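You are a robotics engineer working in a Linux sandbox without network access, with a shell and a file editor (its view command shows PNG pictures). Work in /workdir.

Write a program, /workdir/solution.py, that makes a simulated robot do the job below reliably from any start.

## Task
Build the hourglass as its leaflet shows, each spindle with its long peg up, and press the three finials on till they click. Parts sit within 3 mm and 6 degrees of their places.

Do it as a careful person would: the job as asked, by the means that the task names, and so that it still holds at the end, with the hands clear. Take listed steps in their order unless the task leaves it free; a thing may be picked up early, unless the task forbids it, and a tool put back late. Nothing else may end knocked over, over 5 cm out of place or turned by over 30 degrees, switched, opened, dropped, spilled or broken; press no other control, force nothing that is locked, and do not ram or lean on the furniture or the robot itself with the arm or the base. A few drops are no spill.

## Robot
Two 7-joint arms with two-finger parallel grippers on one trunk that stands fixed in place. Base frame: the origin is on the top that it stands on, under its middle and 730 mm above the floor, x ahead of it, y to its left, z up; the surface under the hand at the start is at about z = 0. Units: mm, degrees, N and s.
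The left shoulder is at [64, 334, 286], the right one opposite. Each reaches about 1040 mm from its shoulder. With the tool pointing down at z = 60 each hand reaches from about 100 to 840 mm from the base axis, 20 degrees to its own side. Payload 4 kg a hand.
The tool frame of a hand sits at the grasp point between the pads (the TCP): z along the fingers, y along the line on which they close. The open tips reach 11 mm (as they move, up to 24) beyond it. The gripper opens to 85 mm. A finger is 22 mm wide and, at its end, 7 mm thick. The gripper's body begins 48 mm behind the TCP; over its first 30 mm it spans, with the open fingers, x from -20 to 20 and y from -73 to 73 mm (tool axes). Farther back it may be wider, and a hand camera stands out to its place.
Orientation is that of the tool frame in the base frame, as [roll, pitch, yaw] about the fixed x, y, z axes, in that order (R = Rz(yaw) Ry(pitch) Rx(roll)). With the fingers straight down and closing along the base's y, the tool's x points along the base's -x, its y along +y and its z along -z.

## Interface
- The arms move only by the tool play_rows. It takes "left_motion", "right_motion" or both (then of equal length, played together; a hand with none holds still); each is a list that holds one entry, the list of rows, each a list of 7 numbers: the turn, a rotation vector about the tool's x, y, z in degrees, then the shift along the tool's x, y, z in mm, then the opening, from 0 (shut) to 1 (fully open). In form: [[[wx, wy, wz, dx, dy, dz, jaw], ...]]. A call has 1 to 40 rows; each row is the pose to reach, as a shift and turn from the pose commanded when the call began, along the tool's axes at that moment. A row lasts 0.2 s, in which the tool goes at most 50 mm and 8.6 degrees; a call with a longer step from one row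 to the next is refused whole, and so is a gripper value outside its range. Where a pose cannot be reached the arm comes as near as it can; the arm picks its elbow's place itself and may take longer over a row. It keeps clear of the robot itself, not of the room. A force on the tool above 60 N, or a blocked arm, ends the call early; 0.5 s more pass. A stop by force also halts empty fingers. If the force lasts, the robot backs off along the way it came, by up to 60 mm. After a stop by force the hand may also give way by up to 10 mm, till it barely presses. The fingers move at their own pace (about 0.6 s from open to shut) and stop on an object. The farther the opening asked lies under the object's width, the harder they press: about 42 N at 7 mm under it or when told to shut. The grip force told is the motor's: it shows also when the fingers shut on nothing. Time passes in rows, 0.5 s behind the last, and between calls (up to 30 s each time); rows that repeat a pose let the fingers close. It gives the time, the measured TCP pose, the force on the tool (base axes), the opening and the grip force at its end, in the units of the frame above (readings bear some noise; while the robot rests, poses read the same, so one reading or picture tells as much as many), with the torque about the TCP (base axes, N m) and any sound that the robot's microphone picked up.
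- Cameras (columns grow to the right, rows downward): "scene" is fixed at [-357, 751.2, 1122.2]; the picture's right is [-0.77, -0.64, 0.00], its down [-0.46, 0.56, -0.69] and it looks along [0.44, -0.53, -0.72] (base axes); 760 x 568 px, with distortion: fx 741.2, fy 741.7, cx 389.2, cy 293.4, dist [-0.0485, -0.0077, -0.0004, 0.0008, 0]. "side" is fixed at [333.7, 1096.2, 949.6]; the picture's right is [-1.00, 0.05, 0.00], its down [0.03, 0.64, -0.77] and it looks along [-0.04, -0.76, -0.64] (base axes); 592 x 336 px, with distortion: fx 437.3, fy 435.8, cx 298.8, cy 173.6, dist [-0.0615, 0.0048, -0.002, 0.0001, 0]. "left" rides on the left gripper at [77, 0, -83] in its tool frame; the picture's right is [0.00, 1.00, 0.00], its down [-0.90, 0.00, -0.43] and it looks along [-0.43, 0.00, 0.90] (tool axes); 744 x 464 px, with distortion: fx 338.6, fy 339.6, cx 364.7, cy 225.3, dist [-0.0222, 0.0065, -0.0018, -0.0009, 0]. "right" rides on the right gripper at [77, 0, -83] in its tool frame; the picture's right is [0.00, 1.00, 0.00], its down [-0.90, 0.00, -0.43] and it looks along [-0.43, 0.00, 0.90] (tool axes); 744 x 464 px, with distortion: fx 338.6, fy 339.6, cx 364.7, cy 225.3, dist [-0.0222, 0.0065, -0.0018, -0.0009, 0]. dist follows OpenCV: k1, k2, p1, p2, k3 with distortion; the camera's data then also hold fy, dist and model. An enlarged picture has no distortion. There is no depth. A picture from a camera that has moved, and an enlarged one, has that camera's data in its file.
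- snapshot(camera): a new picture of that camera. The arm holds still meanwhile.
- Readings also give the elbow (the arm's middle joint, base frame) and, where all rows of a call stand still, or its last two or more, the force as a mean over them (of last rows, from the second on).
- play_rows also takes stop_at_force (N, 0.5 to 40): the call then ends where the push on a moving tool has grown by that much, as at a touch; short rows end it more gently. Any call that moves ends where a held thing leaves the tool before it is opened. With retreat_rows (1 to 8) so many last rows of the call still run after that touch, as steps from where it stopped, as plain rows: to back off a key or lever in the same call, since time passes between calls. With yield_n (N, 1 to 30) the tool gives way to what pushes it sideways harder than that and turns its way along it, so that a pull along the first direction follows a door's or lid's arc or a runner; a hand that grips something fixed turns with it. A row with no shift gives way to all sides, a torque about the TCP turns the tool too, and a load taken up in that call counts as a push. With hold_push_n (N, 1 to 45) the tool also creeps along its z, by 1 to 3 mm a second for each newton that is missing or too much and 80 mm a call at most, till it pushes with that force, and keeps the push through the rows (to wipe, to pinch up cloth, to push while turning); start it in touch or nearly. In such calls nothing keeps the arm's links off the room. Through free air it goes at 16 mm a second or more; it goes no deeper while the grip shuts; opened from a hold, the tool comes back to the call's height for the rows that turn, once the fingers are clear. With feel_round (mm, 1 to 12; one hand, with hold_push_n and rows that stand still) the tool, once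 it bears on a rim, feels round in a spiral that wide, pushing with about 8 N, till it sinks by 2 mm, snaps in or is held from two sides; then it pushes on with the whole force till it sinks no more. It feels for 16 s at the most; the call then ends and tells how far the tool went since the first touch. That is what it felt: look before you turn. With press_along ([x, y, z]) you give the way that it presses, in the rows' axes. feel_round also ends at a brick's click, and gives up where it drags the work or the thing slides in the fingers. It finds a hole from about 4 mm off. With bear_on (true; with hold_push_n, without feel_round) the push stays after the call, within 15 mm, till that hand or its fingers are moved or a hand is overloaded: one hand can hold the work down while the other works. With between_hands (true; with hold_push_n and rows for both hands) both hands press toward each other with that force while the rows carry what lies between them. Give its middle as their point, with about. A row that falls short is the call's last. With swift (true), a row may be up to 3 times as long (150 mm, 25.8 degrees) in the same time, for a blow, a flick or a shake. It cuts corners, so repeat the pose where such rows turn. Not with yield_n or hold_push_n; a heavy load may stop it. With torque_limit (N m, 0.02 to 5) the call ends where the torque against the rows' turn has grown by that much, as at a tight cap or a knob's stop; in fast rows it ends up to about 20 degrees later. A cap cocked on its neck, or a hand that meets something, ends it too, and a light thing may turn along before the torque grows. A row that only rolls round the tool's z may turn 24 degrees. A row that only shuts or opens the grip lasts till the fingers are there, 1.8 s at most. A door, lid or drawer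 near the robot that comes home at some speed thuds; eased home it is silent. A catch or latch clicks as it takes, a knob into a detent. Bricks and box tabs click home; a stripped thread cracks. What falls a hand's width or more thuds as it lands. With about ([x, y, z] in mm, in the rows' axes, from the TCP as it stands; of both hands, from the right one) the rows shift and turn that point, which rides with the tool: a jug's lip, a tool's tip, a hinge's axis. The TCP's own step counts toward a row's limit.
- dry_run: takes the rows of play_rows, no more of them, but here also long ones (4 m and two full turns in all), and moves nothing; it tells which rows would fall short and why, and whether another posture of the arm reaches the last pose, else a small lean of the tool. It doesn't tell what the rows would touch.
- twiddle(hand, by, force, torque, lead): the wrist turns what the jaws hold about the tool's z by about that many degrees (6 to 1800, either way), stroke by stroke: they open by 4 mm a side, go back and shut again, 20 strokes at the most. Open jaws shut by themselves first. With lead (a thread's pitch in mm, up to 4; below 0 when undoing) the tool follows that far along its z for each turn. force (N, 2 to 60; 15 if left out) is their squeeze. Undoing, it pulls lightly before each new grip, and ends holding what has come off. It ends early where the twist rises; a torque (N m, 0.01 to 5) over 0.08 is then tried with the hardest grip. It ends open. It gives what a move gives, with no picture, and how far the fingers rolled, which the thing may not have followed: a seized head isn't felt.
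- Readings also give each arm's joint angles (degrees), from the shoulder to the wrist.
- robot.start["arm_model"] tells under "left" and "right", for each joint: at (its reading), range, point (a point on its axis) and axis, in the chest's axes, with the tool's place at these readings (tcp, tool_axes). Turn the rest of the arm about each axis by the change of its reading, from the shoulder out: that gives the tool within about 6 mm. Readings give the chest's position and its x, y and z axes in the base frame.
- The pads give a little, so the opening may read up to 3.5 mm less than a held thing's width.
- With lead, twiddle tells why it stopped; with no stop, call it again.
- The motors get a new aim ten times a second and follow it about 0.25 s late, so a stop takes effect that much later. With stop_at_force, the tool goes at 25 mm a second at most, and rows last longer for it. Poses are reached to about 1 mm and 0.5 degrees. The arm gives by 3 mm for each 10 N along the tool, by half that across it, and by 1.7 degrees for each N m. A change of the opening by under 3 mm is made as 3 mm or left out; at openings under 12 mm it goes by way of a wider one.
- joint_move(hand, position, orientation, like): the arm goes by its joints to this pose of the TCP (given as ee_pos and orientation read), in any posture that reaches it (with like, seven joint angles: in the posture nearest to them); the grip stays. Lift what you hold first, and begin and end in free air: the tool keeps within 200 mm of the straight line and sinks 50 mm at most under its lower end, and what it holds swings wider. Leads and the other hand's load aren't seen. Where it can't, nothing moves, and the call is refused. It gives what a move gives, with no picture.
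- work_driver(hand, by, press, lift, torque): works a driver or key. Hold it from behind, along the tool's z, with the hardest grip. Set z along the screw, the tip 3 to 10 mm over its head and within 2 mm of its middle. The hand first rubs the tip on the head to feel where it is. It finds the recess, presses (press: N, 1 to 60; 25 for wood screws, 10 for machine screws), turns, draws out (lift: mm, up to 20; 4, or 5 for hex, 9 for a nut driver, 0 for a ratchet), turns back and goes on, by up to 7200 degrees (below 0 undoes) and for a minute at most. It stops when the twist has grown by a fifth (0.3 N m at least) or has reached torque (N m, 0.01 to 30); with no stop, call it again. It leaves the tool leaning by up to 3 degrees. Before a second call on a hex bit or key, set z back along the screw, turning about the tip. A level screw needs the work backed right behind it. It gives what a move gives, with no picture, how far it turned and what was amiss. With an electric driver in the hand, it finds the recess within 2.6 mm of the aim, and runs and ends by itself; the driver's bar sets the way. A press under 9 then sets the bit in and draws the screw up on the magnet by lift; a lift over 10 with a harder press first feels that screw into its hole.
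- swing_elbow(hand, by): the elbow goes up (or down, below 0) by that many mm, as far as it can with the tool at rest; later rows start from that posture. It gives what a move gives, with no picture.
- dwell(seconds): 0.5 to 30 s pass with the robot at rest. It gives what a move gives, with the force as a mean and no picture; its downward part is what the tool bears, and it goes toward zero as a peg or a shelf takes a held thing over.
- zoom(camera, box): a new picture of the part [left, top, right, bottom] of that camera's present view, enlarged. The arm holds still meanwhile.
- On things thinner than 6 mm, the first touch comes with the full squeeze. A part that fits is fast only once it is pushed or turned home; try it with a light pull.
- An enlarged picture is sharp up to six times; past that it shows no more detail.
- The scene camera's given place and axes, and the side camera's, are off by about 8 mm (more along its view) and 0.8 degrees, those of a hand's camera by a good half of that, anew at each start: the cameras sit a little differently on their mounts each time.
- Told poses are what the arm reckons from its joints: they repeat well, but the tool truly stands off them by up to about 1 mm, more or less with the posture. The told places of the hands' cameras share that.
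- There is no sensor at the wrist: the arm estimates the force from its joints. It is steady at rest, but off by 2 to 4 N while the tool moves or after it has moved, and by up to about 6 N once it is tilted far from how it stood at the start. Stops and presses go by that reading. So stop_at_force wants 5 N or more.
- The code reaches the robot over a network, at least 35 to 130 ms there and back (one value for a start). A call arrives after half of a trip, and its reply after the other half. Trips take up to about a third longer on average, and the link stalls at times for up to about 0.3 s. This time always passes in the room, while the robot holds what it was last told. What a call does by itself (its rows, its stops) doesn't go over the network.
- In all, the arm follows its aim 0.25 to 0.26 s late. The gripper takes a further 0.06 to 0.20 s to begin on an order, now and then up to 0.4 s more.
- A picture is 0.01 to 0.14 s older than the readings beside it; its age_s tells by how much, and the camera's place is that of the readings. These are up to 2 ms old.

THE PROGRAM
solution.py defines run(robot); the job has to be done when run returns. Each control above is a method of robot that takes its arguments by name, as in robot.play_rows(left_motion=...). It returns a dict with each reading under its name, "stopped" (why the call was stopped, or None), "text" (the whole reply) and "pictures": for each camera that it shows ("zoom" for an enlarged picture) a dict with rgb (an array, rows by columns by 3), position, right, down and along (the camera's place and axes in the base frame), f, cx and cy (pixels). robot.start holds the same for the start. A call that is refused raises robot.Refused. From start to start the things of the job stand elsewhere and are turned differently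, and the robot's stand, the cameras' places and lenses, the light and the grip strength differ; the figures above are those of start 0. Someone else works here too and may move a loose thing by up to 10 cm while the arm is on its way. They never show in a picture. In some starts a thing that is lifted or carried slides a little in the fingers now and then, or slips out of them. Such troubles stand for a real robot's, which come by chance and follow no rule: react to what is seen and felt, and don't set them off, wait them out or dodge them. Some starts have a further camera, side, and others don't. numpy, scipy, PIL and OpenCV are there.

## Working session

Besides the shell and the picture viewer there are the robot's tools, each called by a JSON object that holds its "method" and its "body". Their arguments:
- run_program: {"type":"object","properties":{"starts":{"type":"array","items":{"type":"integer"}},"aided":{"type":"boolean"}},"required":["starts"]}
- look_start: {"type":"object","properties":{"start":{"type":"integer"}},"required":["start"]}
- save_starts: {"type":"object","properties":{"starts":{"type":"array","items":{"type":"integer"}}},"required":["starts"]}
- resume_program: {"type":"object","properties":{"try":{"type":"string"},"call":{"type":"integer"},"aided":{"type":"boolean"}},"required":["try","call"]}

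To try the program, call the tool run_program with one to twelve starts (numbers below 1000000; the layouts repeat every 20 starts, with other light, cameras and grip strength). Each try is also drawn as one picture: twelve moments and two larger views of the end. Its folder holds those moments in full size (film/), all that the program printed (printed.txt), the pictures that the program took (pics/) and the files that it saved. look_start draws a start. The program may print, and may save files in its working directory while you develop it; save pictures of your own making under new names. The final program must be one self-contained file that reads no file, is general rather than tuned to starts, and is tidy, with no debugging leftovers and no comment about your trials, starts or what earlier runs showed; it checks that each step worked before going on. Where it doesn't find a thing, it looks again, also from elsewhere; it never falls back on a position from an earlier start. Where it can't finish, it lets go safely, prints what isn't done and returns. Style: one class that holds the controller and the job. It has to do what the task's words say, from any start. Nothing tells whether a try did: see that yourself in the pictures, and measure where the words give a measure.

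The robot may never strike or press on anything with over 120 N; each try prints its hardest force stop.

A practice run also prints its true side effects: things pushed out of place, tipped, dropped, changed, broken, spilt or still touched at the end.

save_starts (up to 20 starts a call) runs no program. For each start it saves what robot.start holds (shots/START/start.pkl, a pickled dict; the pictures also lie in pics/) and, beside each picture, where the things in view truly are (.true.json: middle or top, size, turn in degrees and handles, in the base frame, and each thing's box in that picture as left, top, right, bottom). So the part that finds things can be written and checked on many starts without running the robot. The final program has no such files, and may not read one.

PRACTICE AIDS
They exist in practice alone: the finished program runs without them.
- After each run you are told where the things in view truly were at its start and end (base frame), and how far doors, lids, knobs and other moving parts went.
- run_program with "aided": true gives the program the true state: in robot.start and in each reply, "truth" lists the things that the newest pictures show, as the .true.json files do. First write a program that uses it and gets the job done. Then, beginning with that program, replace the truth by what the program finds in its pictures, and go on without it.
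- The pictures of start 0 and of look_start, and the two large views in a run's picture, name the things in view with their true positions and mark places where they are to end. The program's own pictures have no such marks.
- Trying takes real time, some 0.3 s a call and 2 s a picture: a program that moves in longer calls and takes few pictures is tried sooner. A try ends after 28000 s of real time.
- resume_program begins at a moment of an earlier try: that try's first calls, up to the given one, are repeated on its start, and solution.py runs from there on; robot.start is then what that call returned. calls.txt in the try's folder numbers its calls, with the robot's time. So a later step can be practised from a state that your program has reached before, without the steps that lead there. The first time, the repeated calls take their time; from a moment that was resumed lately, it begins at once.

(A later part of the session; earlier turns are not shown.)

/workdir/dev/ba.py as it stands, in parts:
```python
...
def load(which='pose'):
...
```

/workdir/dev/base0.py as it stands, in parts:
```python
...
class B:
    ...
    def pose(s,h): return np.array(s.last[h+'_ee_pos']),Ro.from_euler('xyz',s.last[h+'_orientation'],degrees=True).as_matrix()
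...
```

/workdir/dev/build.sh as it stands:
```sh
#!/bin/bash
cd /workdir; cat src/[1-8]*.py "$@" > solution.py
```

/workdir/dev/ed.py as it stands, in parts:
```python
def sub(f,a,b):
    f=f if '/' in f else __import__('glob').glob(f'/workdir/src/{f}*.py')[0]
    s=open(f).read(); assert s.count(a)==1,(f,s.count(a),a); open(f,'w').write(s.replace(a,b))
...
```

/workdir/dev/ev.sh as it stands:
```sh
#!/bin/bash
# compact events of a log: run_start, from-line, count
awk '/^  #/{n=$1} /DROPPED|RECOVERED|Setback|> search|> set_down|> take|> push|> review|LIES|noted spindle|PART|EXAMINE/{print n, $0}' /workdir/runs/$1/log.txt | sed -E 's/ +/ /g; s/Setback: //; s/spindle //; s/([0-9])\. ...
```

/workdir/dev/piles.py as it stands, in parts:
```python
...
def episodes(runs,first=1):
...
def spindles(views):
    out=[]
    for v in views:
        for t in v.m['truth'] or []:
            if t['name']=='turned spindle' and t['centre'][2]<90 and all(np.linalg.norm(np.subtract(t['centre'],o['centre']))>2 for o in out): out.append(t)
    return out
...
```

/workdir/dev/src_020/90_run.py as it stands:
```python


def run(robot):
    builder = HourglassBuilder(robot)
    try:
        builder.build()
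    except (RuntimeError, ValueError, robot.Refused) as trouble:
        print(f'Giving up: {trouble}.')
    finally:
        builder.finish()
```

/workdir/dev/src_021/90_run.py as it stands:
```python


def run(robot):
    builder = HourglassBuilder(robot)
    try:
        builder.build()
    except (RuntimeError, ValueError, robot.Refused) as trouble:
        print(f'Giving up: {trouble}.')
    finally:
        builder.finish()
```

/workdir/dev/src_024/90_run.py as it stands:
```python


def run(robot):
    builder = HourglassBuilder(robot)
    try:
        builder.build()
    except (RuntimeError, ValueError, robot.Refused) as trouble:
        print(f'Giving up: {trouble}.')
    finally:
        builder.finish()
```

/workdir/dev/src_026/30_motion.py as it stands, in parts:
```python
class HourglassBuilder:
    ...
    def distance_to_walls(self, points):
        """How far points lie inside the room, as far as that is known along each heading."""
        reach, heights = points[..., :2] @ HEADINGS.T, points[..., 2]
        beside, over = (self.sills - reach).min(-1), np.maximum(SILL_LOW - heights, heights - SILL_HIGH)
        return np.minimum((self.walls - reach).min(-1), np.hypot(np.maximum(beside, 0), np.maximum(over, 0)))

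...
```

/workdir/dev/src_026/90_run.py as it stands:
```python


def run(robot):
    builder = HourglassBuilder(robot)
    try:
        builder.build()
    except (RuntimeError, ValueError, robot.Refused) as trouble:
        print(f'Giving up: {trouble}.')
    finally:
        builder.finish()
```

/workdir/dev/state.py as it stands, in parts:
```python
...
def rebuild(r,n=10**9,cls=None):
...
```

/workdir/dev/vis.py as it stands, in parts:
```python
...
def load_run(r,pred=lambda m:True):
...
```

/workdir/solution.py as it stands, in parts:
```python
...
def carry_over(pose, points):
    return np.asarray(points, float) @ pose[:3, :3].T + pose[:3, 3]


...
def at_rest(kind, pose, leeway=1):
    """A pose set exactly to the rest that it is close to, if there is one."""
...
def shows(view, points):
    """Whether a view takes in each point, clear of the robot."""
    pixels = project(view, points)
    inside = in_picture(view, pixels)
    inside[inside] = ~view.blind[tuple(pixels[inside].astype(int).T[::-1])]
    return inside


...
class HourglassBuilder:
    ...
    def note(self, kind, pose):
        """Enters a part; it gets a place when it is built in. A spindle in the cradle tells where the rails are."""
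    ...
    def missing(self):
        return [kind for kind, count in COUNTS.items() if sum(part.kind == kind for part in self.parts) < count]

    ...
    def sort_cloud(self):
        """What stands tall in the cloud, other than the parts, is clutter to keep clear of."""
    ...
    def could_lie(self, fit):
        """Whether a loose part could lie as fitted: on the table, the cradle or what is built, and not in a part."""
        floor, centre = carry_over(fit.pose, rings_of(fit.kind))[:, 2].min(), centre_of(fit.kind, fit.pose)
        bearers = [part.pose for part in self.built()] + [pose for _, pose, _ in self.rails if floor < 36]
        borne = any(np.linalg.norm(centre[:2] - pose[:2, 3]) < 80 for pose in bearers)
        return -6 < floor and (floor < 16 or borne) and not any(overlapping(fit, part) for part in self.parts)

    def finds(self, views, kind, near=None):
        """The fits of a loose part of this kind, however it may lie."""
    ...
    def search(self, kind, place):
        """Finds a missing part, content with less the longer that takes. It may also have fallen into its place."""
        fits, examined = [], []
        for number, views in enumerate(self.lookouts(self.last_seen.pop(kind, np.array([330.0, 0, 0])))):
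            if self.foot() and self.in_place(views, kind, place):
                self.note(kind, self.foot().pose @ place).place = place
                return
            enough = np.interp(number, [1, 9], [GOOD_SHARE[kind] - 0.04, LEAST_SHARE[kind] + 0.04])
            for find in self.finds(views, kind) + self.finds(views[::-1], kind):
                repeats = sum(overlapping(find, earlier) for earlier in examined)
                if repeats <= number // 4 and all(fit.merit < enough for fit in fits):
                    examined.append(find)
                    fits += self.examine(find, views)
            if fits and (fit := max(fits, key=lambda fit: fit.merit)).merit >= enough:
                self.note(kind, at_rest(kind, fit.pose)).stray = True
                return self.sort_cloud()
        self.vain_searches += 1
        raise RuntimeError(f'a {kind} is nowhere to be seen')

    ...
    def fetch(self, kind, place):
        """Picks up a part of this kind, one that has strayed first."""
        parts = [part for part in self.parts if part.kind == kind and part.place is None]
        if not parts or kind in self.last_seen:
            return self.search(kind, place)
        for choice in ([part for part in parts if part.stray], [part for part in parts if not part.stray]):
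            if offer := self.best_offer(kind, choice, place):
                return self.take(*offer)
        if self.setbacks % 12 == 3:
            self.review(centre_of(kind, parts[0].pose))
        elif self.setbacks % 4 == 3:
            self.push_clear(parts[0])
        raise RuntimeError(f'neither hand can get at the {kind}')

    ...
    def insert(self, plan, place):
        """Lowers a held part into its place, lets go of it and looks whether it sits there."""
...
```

```bash
cd /workdir; awk '/^  #461 /,/^  #497 /' runs/026_start1008/log.txt | cut -c1-200; grep -n "LIES" runs/026_start1008/log.txt | tail -8; cat dev/show.py
```

```text
  #461 pl t1234 372.7 98.3 84.9 F 0.2 -0.3 -1.4 w 17.7 (2s)
RECOVERED True 0
> hand_over left
  #462 jl t1244 386.2 110.7 178.3 F 1.9 -1.3 -2.8 w 17.7 (9s)
  #463 jl t1246 337.4 -96.8 271.6 F 2.1 -0.8 -1.2 w 17.7 (3s)
   REFUSED joint_move it found no way there; nothing moved
  #464 jl t1249 303.2 -176.9 260.0 F -0.2 1.7 -0.7 w 17.7 (3s)
  #465 jl t1253 179.5 -242.9 223.7 F -0.2 0.5 0.7 w 17.7 (6s)
  #466 jl t1256 218.2 -195.3 96.3 F -0.8 0.2 1.7 w 17.7 (3s)
  #467 jr t1258 307.0 -321.9 236.7 F 0.5 -0.1 -3.5 w 45.6 (4s)
  #468 pr t1259 307.1 -322.0 236.7 F 0.5 -0.1 -3.5 w 40.5 (2s)
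   LOAD spindle share 0.74 best 0.74 n 493 moved [ 0.34 -0.12  6.83] 6.6 off [0.2 0.1 0.3] tilt 49.7/50
Setback: things have shifted since the move was planned.
> hand_over left
  #470 jl t1266 194.8 -177.3 109.7 F -0.4 0.1 -0.4 w 17.7 (10s)
   REFUSED joint_move it found no way there; nothing moved
  #471 jl t1269 207.7 -92.5 101.8 F -1.3 -1.4 0.7 w 17.7 (3s)
  #472 jl t1271 179.7 -39.8 112.7 F -1.5 0.0 -0.4 w 17.7 (3s)
   REFUSED joint_move it found no way there; nothing moved
   REFUSED joint_move it found no way there; nothing moved
  #473 jl t1273 195.6 -35.9 112.0 F 0.1 0.1 -0.8 w 17.7 (2s)
  #474 jl t1274 221.2 -45.6 126.6 F 0.4 1.1 0.1 w 17.7 (2s)
  #475 jl t1277 329.9 -62.2 196.4 F -1.3 0.2 1.6 w 17.7 (3s)
  #476 jr t1279 322.1 -270.8 312.5 F 0.6 1.5 -0.1 w 40.5 (2s)
  #477 jr t1280 329.6 -223.0 333.9 F -0.7 0.1 -3.7 w 40.5 (2s)
  #478 pr t1281 329.6 -223.3 333.8 F -0.6 0.1 -3.7 w 40.5 (1s)
   LOAD spindle share 0.74 best 0.74 n 576 moved [-0.11 -0.03  0.12] 0.0 off [-0.1 -0.2  0.3] tilt 45.0/45
  #480 pr t1283 330.1 -212.8 322.7 F -1.9 -2.5 -0.9 w 40.5 (2s)
  #481 pr t1286 329.8 -173.8 283.1 F -0.6 -1.7 -2.4 w 40.5 (3s)
  #482 pr t1288 329.8 -173.7 283.1 F -0.3 -2.2 -2.0 w 17.7 (2s)
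  #483 pl t1289 329.9 -62.4 196.4 F -1.1 0.1 1.7 w 40.1 (2s)
  #484 pl t1291 328.9 -7.3 239.5 F 0.4 0.0 1.0 w 40.1 (1s)
> insert right
  #485 jr t1306 195.2 -208.1 203.8 F -0.5 -0.8 -0.3 w 17.7 (15s)
  #486 pr t1307 195.2 -208.1 203.8 F -0.6 -0.8 -0.3 w 17.7 (1s)
   LOAD spindle share 0.77 best 0.77 n 570 moved [-0.05 -0.3  -0.95] 0.4 off [ 0.3  0.4 -1.3] tilt 0.4/0
   HOSTS spindle True share 0.73/0.73 n 401 fits 1 moved [ 0.14  1.74 -0.54] 0.2 off [-0.5  0.7  0.1] yaw -0.5 tilt 0.0/0
  #489 pr t1311 218.1 -217.5 183.1 F -0.9 0.4 -1.3 w 17.7 (2s)
  #490 pr t1312 217.8 -216.5 182.6 F -0.7 1.3 -1.4 w 17.7 (1s)
  #491 pr t1314 217.4 -216.5 165.5 F -0.3 1.5 0.3 w 17.7 (5s) stopped in row 8 (right hand): the force on the tool changed by as much as was asked; the commanded pose now l
   lowered, left [-0.38  0.26 -1.22]
  #492 pr t1316 217.4 -216.5 165.4 F -0.2 1.8 -0.2 w 29.3 (2s)
  #493 pr t1317 217.6 -217.1 240.5 F 0.6 0.8 -0.3 w 29.3 (2s)
   HOSTS spindle True share 0.71/0.71 n 846 fits 1 moved [-0.31 -0.15 -0.11] -0.6 off [-0.8  0.5  0. ] yaw -0.1 tilt 0.0/0
   PLACED spindle True share 0.74 n 560 tilt 0.2 off [ 0.  -0.3 -0.3] tilt 0.2/0
> fetch spindle
> search spindle
> park left
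  #495 jl t1323 508.3 12.7 420.5 F -1.1 -1.5 0.3 w 40.1 (5s)
  #496 jl t1326 484.5 51.5 535.2 F 0.4 -1.4 -1.8 w 40.1 (2s)
  #497 jl t1328 427.3 162.2 498.7 F -2.1 -0.1 0.3 w 40.1 (2s)
331:   LIES [  3. -12.  21.] yaw 34 tilt 90
424:   LIES [-16. -28.  21.] yaw 179 tilt 90
467:   LIES [-224.  -46.    9.] yaw -67 tilt 90
517:   LIES [ 34. -28.  12.] yaw 93 tilt 90
628:   LIES [-35. 343.   9.] yaw 173 tilt 90
683:   LIES [-35. 342.  12.] yaw 173 tilt 90
718:   LIES [-36. 343.  10.] yaw -6 tilt 92
765:   LIES [-35. 342.  12.] yaw -7 tilt 90
import sys; sys.path[:0]=['.','dev']
from vis import *
r=sys.argv[1]; ns=[int(a) for a in sys.argv[2:]]
vs=load_run('runs/'+r,lambda m:m['n'] in ns)
ims=[]
for v in vs:
    m=v.m; bodies=[(k,p) for k,p,b in m['parts'] if b]
    scr=[(m['load'][0],m['tool']@m['load'][1])] if m['load'] else []
    im=draw(v,bodies+scr) if bodies+scr else bgr(v)
    cv2.putText(im,f"{m['n']} {m['tag']}",(5,20),0,.6,(255,0,0),2); ims.append(fitbox(im,744,464))
W=2; H=(len(ims)+1)//2; out=np.zeros((464*H,744*min(W,len(ims)),3),np.uint8)
for i,im in enumerate(ims): out[i//2*464:i//2*464+im.shape[0],i%2*744:i%2*744+im.shape[1]]=im
cv2.imwrite('v/show.png',out)
```

```bash
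cd /workdir; python - <<'EOF'
import pickle
m=pickle.load(open('runs/026_start1008/meta.pkl','rb')); print([(x['n'],x['tag']) for x in m if 575<x['n']<620])
EOF
python dev/show.py 026_start1008 590 593 585 616; cat > /tmp/q1.py <<'EOF'
import sys; sys.path[:0]=['.','dev']
from state import *
B=rebuild('026_start1008',616); 
print([(p.name,p.pose[:3,3].round()) for p in B.parts]); print('walls',B.distance_to_walls(np.array([[173,488,10.]])))
print(B.clutter.query([173,488,10.],5))
EOF
python /tmp/q1.py
```

```text
[(576, 'search'), (583, 'search'), (585, 'search'), (587, 'search'), (591, 'search'), (594, 'search'), (598, 'review'), (600, 'review'), (602, 'review'), (607, 'search'), (609, 'search'), (611, 'search'), (614, 'search'), (617, 'search')]
[('foot 4', array([ 258., -234.,   -0.])), ('top 5', array([ 336., -408.,    0.])), ('glass 6', array([ 399., -137.,    0.])), ('seat 7', array([ 485., -459.,    0.])), ('finial 8', array([60., 90.,  0.])), ('finial 9', array([ 116., -117.,    0.])), ('finial 10', array([284., -14.,   0.])), ('spindle 11', array([ 295., -208.,   92.])), ('spindle 12', array([ 217., -216.,   92.]))]
walls [68.67]
(array([ 97.02,  98.45,  99.76, 100.86, 101.55]), array([648, 788, 762, 596, 649]))
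```

View /workdir/v/show.png

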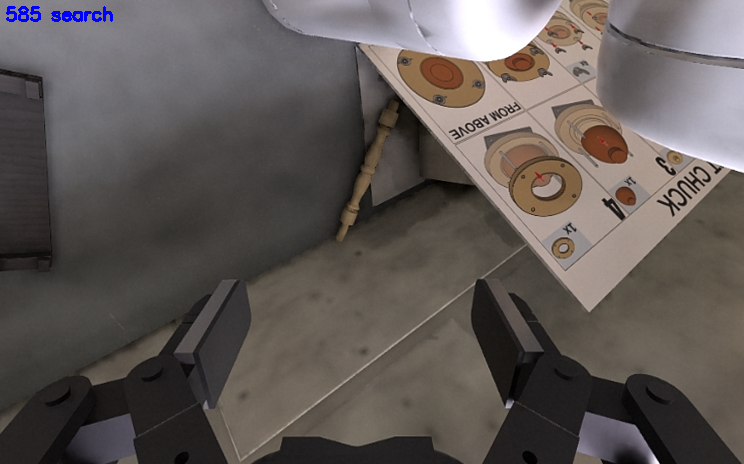

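```bash
cd /workdir; for s in $(seq 1000 1019); do echo -n "$s: "; tail -1 runs/026_start$s/printed.txt; done; dev/ev.sh 026_start1013 495 60
```

```text
1000: 0 3 0 X calls 669 real 4269 cpu 701
1001: 1002: 0 1 0 2 | 0 calls 639 real 4624 cpu 841
1003: 0 0 0 0 | 0 0 0 0 | 0 0 0 0 | calls 534 real 4119 cpu 662
1004: 1005: 0 1 3 0 | 11 X calls 849 real 4986 cpu 844
1006: 0 1 0 0 | 0 0 X calls 705 real 3716 cpu 526
1007: 1008: 0 1 0 0 | 0 0 0 0 | X calls 620 real 4669 cpu 820
1009: 0 1 1 0 | X calls 741 real 4568 cpu 829
1010: 1011: 1012: 0 0 1 X calls 825 real 4763 cpu 778
1013: 0 1 0 0 | 0 0 3 calls 768 real 4352 cpu 709
1014: 0 0 0 0 | 0 0 0 0 | 0 0 0 3 | calls 542 real 3733 cpu 567
1015: 1016: 0 3 0 0 | X calls 623 real 3569 cpu 523
1017: 1018: 1019: 0 0 0 0 | 0 0 0 0 | 0 0 1 0 calls 640 real 4820 cpu 951
#499 RECOVERED True 0
#501 DROPPED [505 180 98] 99.25019529051956
#501 > search spindle
#509 EXAMINE [501 182 12] share 0.81
#515 LIES [28. 60. 12.] yaw 99 tilt 90
#515 noted 24 [502 181 12. ] off [-0 1. 0. ] yaw -1 tilt 90.0/91
#515 > take left 24
#518 PART shares 0 0 0 moved [-0 -0 0. ] off [-1. 0 0. ] yaw -1 tilt 90.0/91
#525 > set_down left
#535 > take left 24
#538 PART shares 0 0 0 moved [0. 0. 0.] off [-2 5 -6. ] yaw -88 tilt 90.0/96
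#538 the is not where it was.
#538 > search spindle
#604 EXAMINE [ 232 1207 6] share 0.55
#604 EXAMINE [ 234 1194 9] share 0.55
#604 EXAMINE [ 233 1204 6] share 0.54
#672 a is nowhere to be seen.
#672 > search spindle
#688 EXAMINE [372 -39 8] share 0.71
#694 LIES [-141. -135. 9.] yaw 127 tilt 90
#694 noted 25 [371 -40 9. ] off [ 0. -0 0. ] yaw -0 tilt 90.0/90
#694 > take left 25
#701 PART shares 0 moved [-0 0 0. ] off [-0 -0 0. ] yaw -0 tilt 90.0/90
#708 the left hand has missed the spindle.
#708 > search spindle
#738 EXAMINE [374 -39 7] share 0.70
#745 LIES [-139. -134. 9.] yaw -52 tilt 90
#745 noted 26 [373 -39 9. ] off [11 -9 0. ] yaw 179 tilt 90.0/90
#745 > take right 26
#750 PART shares 0 moved [ 0 -0 0. ] off [11 -9 0. ] yaw 179 tilt 90.0/90
#757 RECOVERED True 3
#757 > set_down righttail: cannot open 'runs/026_start1001/printed.txt' for reading: No such file or directory
tail: cannot open 'runs/026_start1004/printed.txt' for reading: No such file or directory
tail: cannot open 'runs/026_start1007/printed.txt' for reading: No such file or directory
tail: cannot open 'runs/026_start1010/printed.txt' for reading: No such file or directory
tail: cannot open 'runs/026_start1011/printed.txt' for reading: No such file or directory
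tail: cannot open 'runs/026_start1015/printed.txt' for reading: No such file or directory
tail: cannot open 'runs/026_start1017/printed.txt' for reading: No such file or directory
tail: cannot open 'runs/026_start1018/printed.txt' for reading: No such file or directory
```

```bash
cd /workdir; awk '/^  #515 /,/^  #540 /' runs/026_start1013/log.txt | cut -c1-170;  awk '/^  #694 /,/^  #709 /' runs/026_start1013/log.txt | cut -c1-170; python - <<'EOF'
import pickle
m=pickle.load(open('runs/026_start1013/meta.pkl','rb')); print([(x['n'],x['tag'][:3]) for x in m if 515<x['n']<560 or 680<x['n']<760])
EOF
```

```text
  #515 pl t1100 456.2 86.6 277.7 F -0.5 2.0 -0.5 w 84.8 (1s)
      merit 0.81 [502.27 181.94  13.17] off [-0.3  1.   1.2] yaw -1.2 tilt 90.1/91
      merit 0.81 [502.27 181.94  13.17] off [-0.3  1.   1.2] yaw -1.2 tilt 90.1/91
      merit 0.81 [502.27 181.94  13.17] off [-0.3  1.   1.2] yaw -1.2 tilt 90.1/91
      merit 0.81 [502.27 181.94  13.17] off [-0.3  1.   1.2] yaw -1.2 tilt 90.1/91
   LIES [28. 60. 12.] yaw 99 tilt 90
   noted spindle 24 [502.27 181.94  12.  ] off [-0.3  1.   0. ] yaw -1.2 tilt 90.0/91
> fetch spindle
> take left spindle 24
  #517 jl t1136 481.6 239.8 103.7 F -1.1 0.0 1.0 w 84.8 (29s)
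  #518 pl t1137 480.7 240.2 103.9 F -0.8 0.2 0.8 w 36.0 (2s)
   PART spindle shares 0.76 0.32 0.76 moved [-0.7  -0.56  0.  ] off [-1.   0.4  0. ] yaw -1.1 tilt 90.0/91
  #520 pl t1139 480.8 240.2 104.0 F -1.0 0.8 0.6 w 36.0 (1s)
  #521 pl t1142 480.6 239.7 53.5 F 0.4 1.6 1.8 w 36.0 (2s)
  #522 pl t1142 480.8 239.5 53.6 F 0.2 1.7 0.9 w 36.0 (1s)
  #523 pl t1145 480.4 239.6 28.8 F 0.0 0.6 2.4 w 36.0 (2s)
   lowered, left [-0.1  -0.09  0.03]
  #524 pl t1147 480.2 239.5 28.6 F 0.0 0.6 2.2 w 17.6 (2s)
  #525 pl t1148 480.4 238.6 84.6 F -1.1 0.1 -1.6 w 17.6 (2s)
> hand_over left
> set_down left
  #526 jl t1158 309.9 10.4 170.1 F -0.2 1.9 -0.8 w 17.6 (16s)
  #527 jl t1162 226.8 -30.8 125.1 F 0.1 -0.4 1.5 w 17.6 (4s)
  #528 jl t1163 226.3 -31.2 65.2 F -0.4 1.1 1.5 w 17.6 (2s)
   LOAD spindle share 0.77 best 0.77 n 497 moved [-0.14 -0.15  0.22] 0.8 off [ 0.7 -0.1 -0.6] yaw -2.2 tilt 90.9/91
  #530 pl t1166 226.0 -30.5 41.8 F -0.4 0.1 1.7 w 17.6 (3s)
  #531 pl t1166 226.9 -31.2 41.7 F -0.9 0.9 1.6 w 17.6 (2s)
  #532 pl t1168 226.5 -31.1 26.0 F -2.4 2.7 10.4 w 17.6 (4s)
   lowered, left [ 0.05 -0.19 -0.63]
  #533 pl t1169 226.5 -31.1 26.0 F -2.0 1.7 5.8 w 17.6 (2s)
  #534 pl t1171 226.3 -31.4 25.0 F -2.0 1.4 2.4 w 33.2 (2s)
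  #535 pl t1173 226.2 -30.7 100.5 F -1.7 0.5 -1.4 w 33.2 (2s)
> fetch spindle
> take left spindle 24
  #536 jl t1176 272.7 -5.3 161.4 F -1.9 0.3 -0.5 w 33.2 (3s)
  #537 jl t1178 286.7 4.0 100.3 F -1.8 -0.7 1.7 w 33.2 (2s)
  #538 pl t1179 286.7 4.0 100.4 F -1.8 -0.7 1.7 w 36.4 (1s)
   PART spindle shares 0.29 0.32 0.24 moved [0. 0. 0.] off [-2.5  5.2 -6. ] yaw -88.0 tilt 90.0/96
Setback: the spindle is not where it was.
> fetch spindle
> search spindle
> park left
  #540 jl t1182 418.6 220.5 252.4 F -1.1 -1.1 0.8 w 36.4 (3s)
  #694 pr t1529 305.8 -19.3 140.1 F -0.2 -0.9 -0.3 w 84.8 (1s)
      merit 0.74 [371.62 -40.27   9.75] off [ 0.  -0.2  0.8] yaw -0.1 tilt 90.0/90
      merit 0.70 [371.6  -40.27   9.9 ] off [ 0.  -0.2  0.9] yaw -0.1 tilt 90.0/90
   LIES [-141. -135.    9.] yaw 127 tilt 90
   noted spindle 25 [371.62 -40.27   9.  ] off [ 0.  -0.2  0. ] yaw -0.1 tilt 90.0/90
> fetch spindle
> take left spindle 25
> park right
  #696 jr t1538 306.2 -18.9 170.5 F -1.1 -1.4 -0.3 w 84.8 (7s)
  #697 jr t1540 402.3 -109.1 297.5 F 0.8 0.5 0.4 w 84.8 (2s)
  #698 jr t1543 439.6 -430.2 400.3 F -1.7 0.3 -1.0 w 84.8 (2s)
  #699 jl t1549 377.4 335.0 294.8 F -1.1 1.6 1.3 w 85.2 (4s)
  #700 jl t1555 325.0 0.4 101.6 F 0.0 1.2 0.5 w 85.2 (4s)
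  #701 pl t1556 325.0 0.5 101.5 F 0.0 1.2 0.5 w 35.6 (2s)
   PART spindle shares 0.72 moved [-0.48  0.14  0.  ] off [-0.4 -0.1  0. ] yaw -0.3 tilt 90.0/90
  #703 pl t1557 325.0 0.5 102.7 F -0.3 1.3 -0.2 w 35.6 (1s)
  #704 pl t1560 323.6 0.6 51.9 F -1.2 1.3 1.3 w 35.6 (2s)
  #705 pl t1561 324.1 -0.1 52.2 F -1.1 1.5 0.2 w 35.6 (1s)
  #706 pl t1563 325.0 0.7 42.4 F -1.3 0.7 3.0 w 35.6 (2s) stopped in row 7 (left hand): the force on the tool changed by as much as was asked; the commanded pose now li
   lowered, left [ 0.57  0.03 15.35]
  #707 pl t1564 325.1 0.8 42.4 F -1.3 0.8 2.6 w 35.6 (1s)
  #708 pl t1565 324.9 1.1 117.4 F -1.1 0.8 -1.3 w 35.6 (1s)
Setback: the left hand has missed the spindle.
> fetch spindle
> search spindle
> park left
  #709 jl t1568 473.0 227.9 244.3 F -0.3 0.8 0.6 w 35.6 (2s)
[(516, 'sea'), (519, 'tak'), (529, 'set'), (539, 'tak'), (545, 'sea'), (547, 'sea'), (549, 'sea'), (552, 'sea'), (554, 'sea'), (556, 'sea'), (559, 'sea'), (682, 'sea'), (685, 'sea'), (687, 'sea'), (689, 'sea'), (692, 'sea'), (695, 'sea'), (702, 'tak'), (714, 'sea'), (716, 'sea'), (718, 'sea'), (721, 'sea'), (723, 'sea'), (725, 'sea'), (728, 'sea'), (730, 'sea'), (732, 'sea'), (735, 'sea'), (737, 'sea'), (739, 'sea'), (742, 'sea'), (746, 'sea'), (751, 'tak')]
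```

```bash
cd /workdir; python dev/show.py 026_start1013 529 539 547 554 692 702
```

```text
(no output)
```

View /workdir/v/show.png

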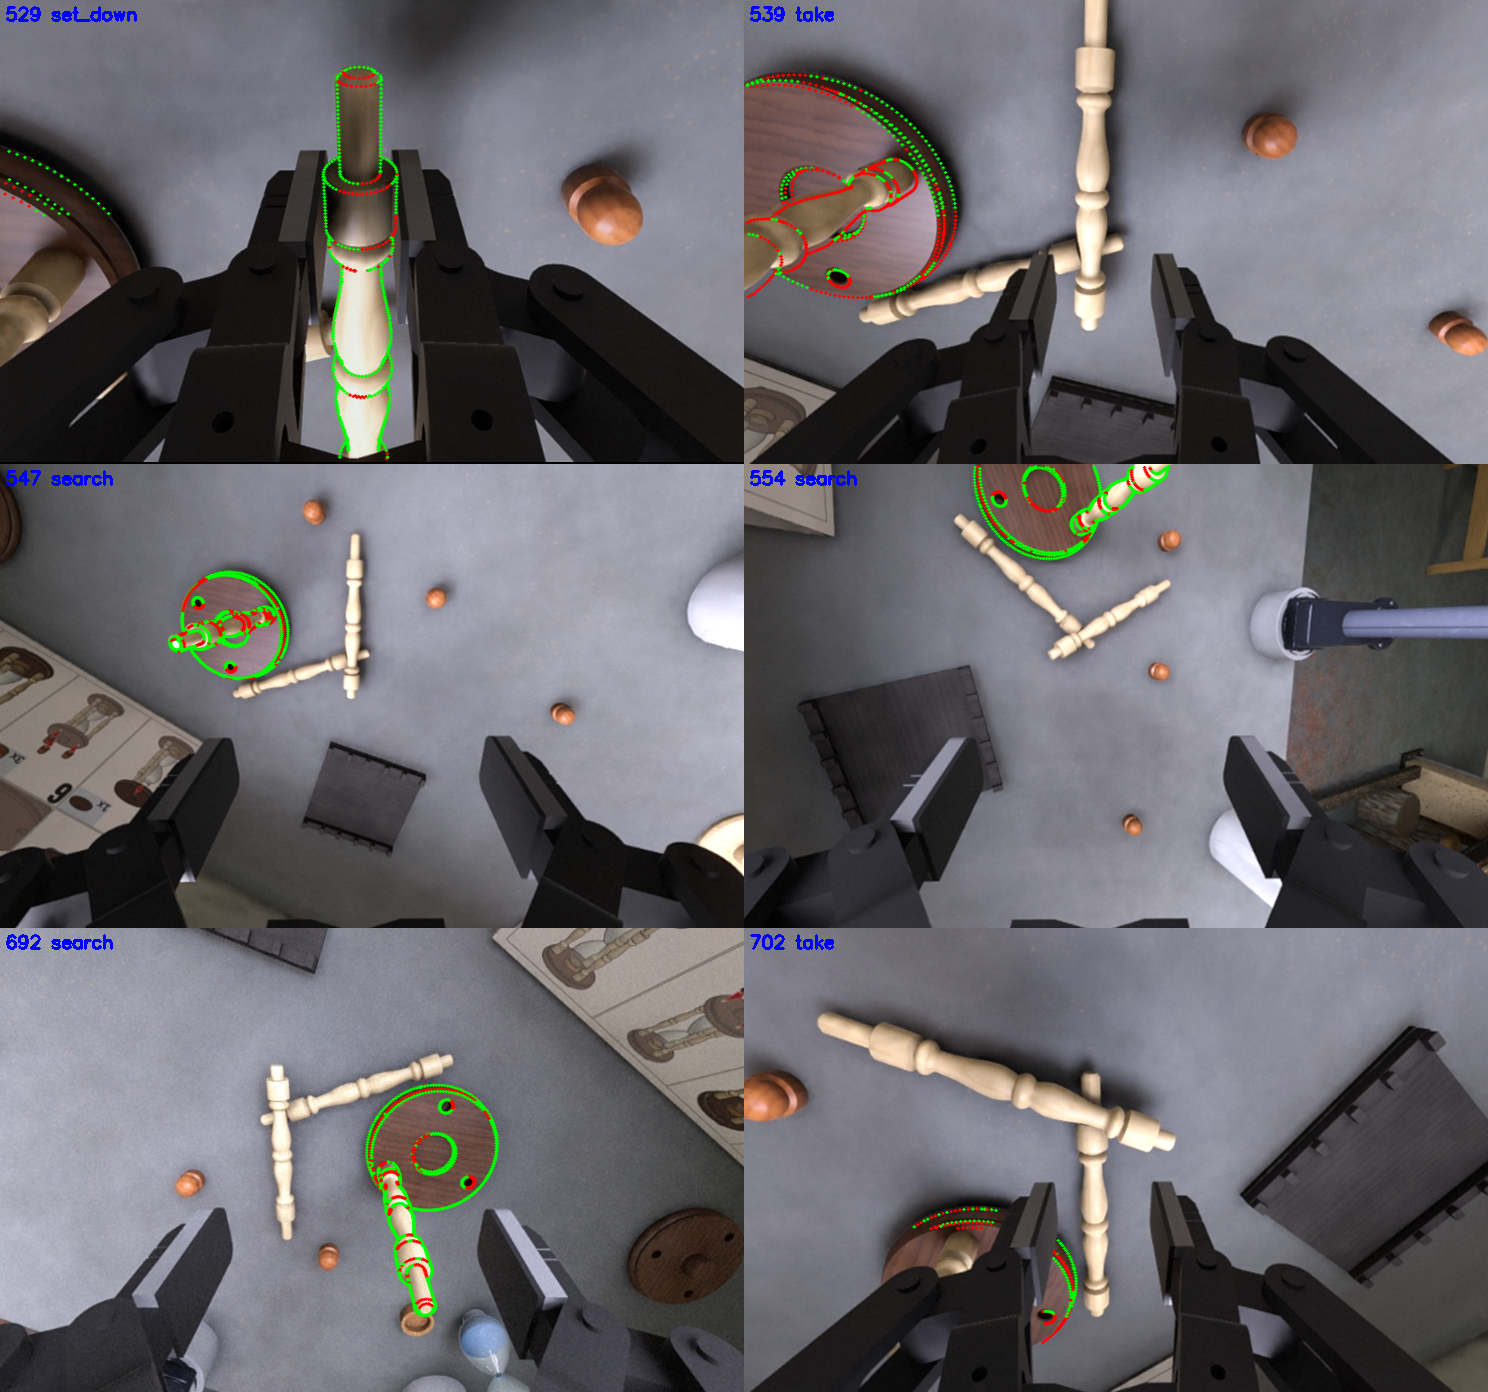

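```bash
cd /workdir; cat > /tmp/e2.py <<'EOF'
import sys; sys.path.insert(0,'/workdir/dev')
from ed import *
sub('40','''            if fits and (fit := max(fits, key=lambda fit: fit.merit)).merit >= enough:
                self.note(kind, at_rest(kind, fit.pose)).stray = True
                return self.sort_cloud()
''','''            if found := sorted((fit for fit in fits if fit.merit >= enough), key=lambda fit: -fit.merit):
                for fit in found:
                    if kind in self.missing() and self.could_lie(fit):
                        self.note(kind, at_rest(kind, fit.pose)).stray = True
                return self.sort_cloud()
''')
sub('50','''        """Picks up a part of this kind, one that has strayed first."""''','''        """Picks up a part of this kind; those that have strayed come first, from the uppermost down."""''')
sub('50','''        for choice in ([part for part in parts if part.stray], [part for part in parts if not part.stray]):
''','''        strays = [[part] for part in sorted(parts, key=lambda part: -part.pose[2, 3]) if part.stray]
        for choice in strays + [[part for part in parts if not part.stray]]:
''')
EOF
python /tmp/e2.py; dev/build.sh src/90_run.py; awk 'length>120' solution.py
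cat > dev/t37.py <<'EOF'
from piles import *
from state import rebuild
E=list(episodes(sorted(glob.glob('runs/026_*')))); tot=hit=0; T0=time.time()
for r,s,ns,count in E[int(sys.argv[1])::2]:
    if count<=8: continue
    vs=load_run(r,lambda m:m['n'] in ns[:3]); B=rebuild(r[5:],ns[0]); T=spindles(vs[:1])
    known=[S.carry_over(p.pose,[0,0,7.5]) for p in B.parts if p.kind=='spindle']
    T=[t for t in T if S.shows(vs[0],np.array([t['centre']],float))[0] and all(np.linalg.norm(k-t['centre'])>10 for k in known)]
    t0=time.time(); fs=B.finds(vs,'spindle'); line=[]
    for f in fs:
        c=S.carry_over(f.pose,[0,0,7.5]); t=min(T,key=lambda t:np.linalg.norm(t['centre']-c)) if T else None
        d=np.linalg.norm(t['centre']-c) if t else 99; line.append(f'{f.share:.2f} d{min(d,99):.0f}')
        if d<8: t['hit']=1
    h=sum('hit' in t for t in T); tot+=len(T); hit+=h
    print(r[-4:],s,count,f'{h}/{len(T)}',' | '.join(line),f'{time.time()-t0:.1f}s',flush=True)
print(hit,tot)
EOF
export OMP_NUM_THREADS=1; (python dev/t37.py 0 > /tmp/o0 2>&1 & python dev/t37.py 1 > /tmp/o1 2>&1; wait); cat /tmp/o0 /tmp/o1
```

```text
1000 235 54 1/1 0.74 d2 9.6s
1002 144 54 1/1 0.74 d2 9.5s
1002 316 39 1/2 0.78 d1 13.6s
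1005 688 63 0/0  1.2s
1006 386 11 2/2 0.77 d1 | 0.75 d2 9.1s
1006 573 55 0/0  1.5s
1009 135 60 1/1 0.73 d2 9.5s
1009 460 26 3/3 0.75 d2 | 0.70 d3 | 0.68 d1 8.9s
1012 330 29 3/3 0.80 d2 | 0.77 d1 | 0.74 d3 12.9s
1012 420 26 3/3 0.82 d1 | 0.79 d2 | 0.78 d2 8.4s
1012 529 49 3/3 0.81 d2 | 0.78 d5 | 0.76 d5 8.7s
1012 708 37 3/3 0.77 d0 | 0.74 d0 | 0.69 d0 9.2s
1013 151 54 1/1 0.76 d1 9.4s
1013 708 14 2/2 0.74 d1 | 0.74 d1 12.4s
1014 344 11 1/1 0.71 d4 8.3s
1016 135 51 1/1 0.69 d1 10.7s
1019 229 29 0/0  10.6s
26 27
1000 383 54 3/3 0.76 d3 | 0.76 d3 | 0.74 d3 7.3s
1005 411 54 1/1 0.72 d1 7.5s
1006 136 54 1/1 0.72 d2 9.3s
1006 428 108 2/2 0.74 d2 | 0.72 d2 9.1s
1008 128 53 1/1 0.83 d2 9.0s
1009 296 58 2/2 0.75 d5 | 0.70 d4 6.5s
1009 612 55 2/2 0.74 d2 | 0.73 d2 11.7s
1012 176 51 0/1  9.0s
1012 330 29 3/3 0.80 d2 | 0.77 d1 | 0.74 d3 12.3s
1012 670 48 3/3 0.78 d1 | 0.76 d2 | 0.74 d2 6.2s
1012 777 14 3/3 0.79 d1 | 0.77 d1 | 0.74 d2 9.0s
1013 291 47 2/2 0.76 d1 | 0.70 d2 9.2s
1013 672 9 0/0  1.4s
1014 195 11 1/1 0.75 d4 10.3s
1014 294 14 1/1 0.67 d3 8.6s
1016 269 51 2/2 0.77 d1 | 0.76 d3 10.0s
27 28
```

```bash
cd /workdir; dev/build.sh dev/harness.py dev/job1.py dev/job3.py
```

```text
(no output)
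```

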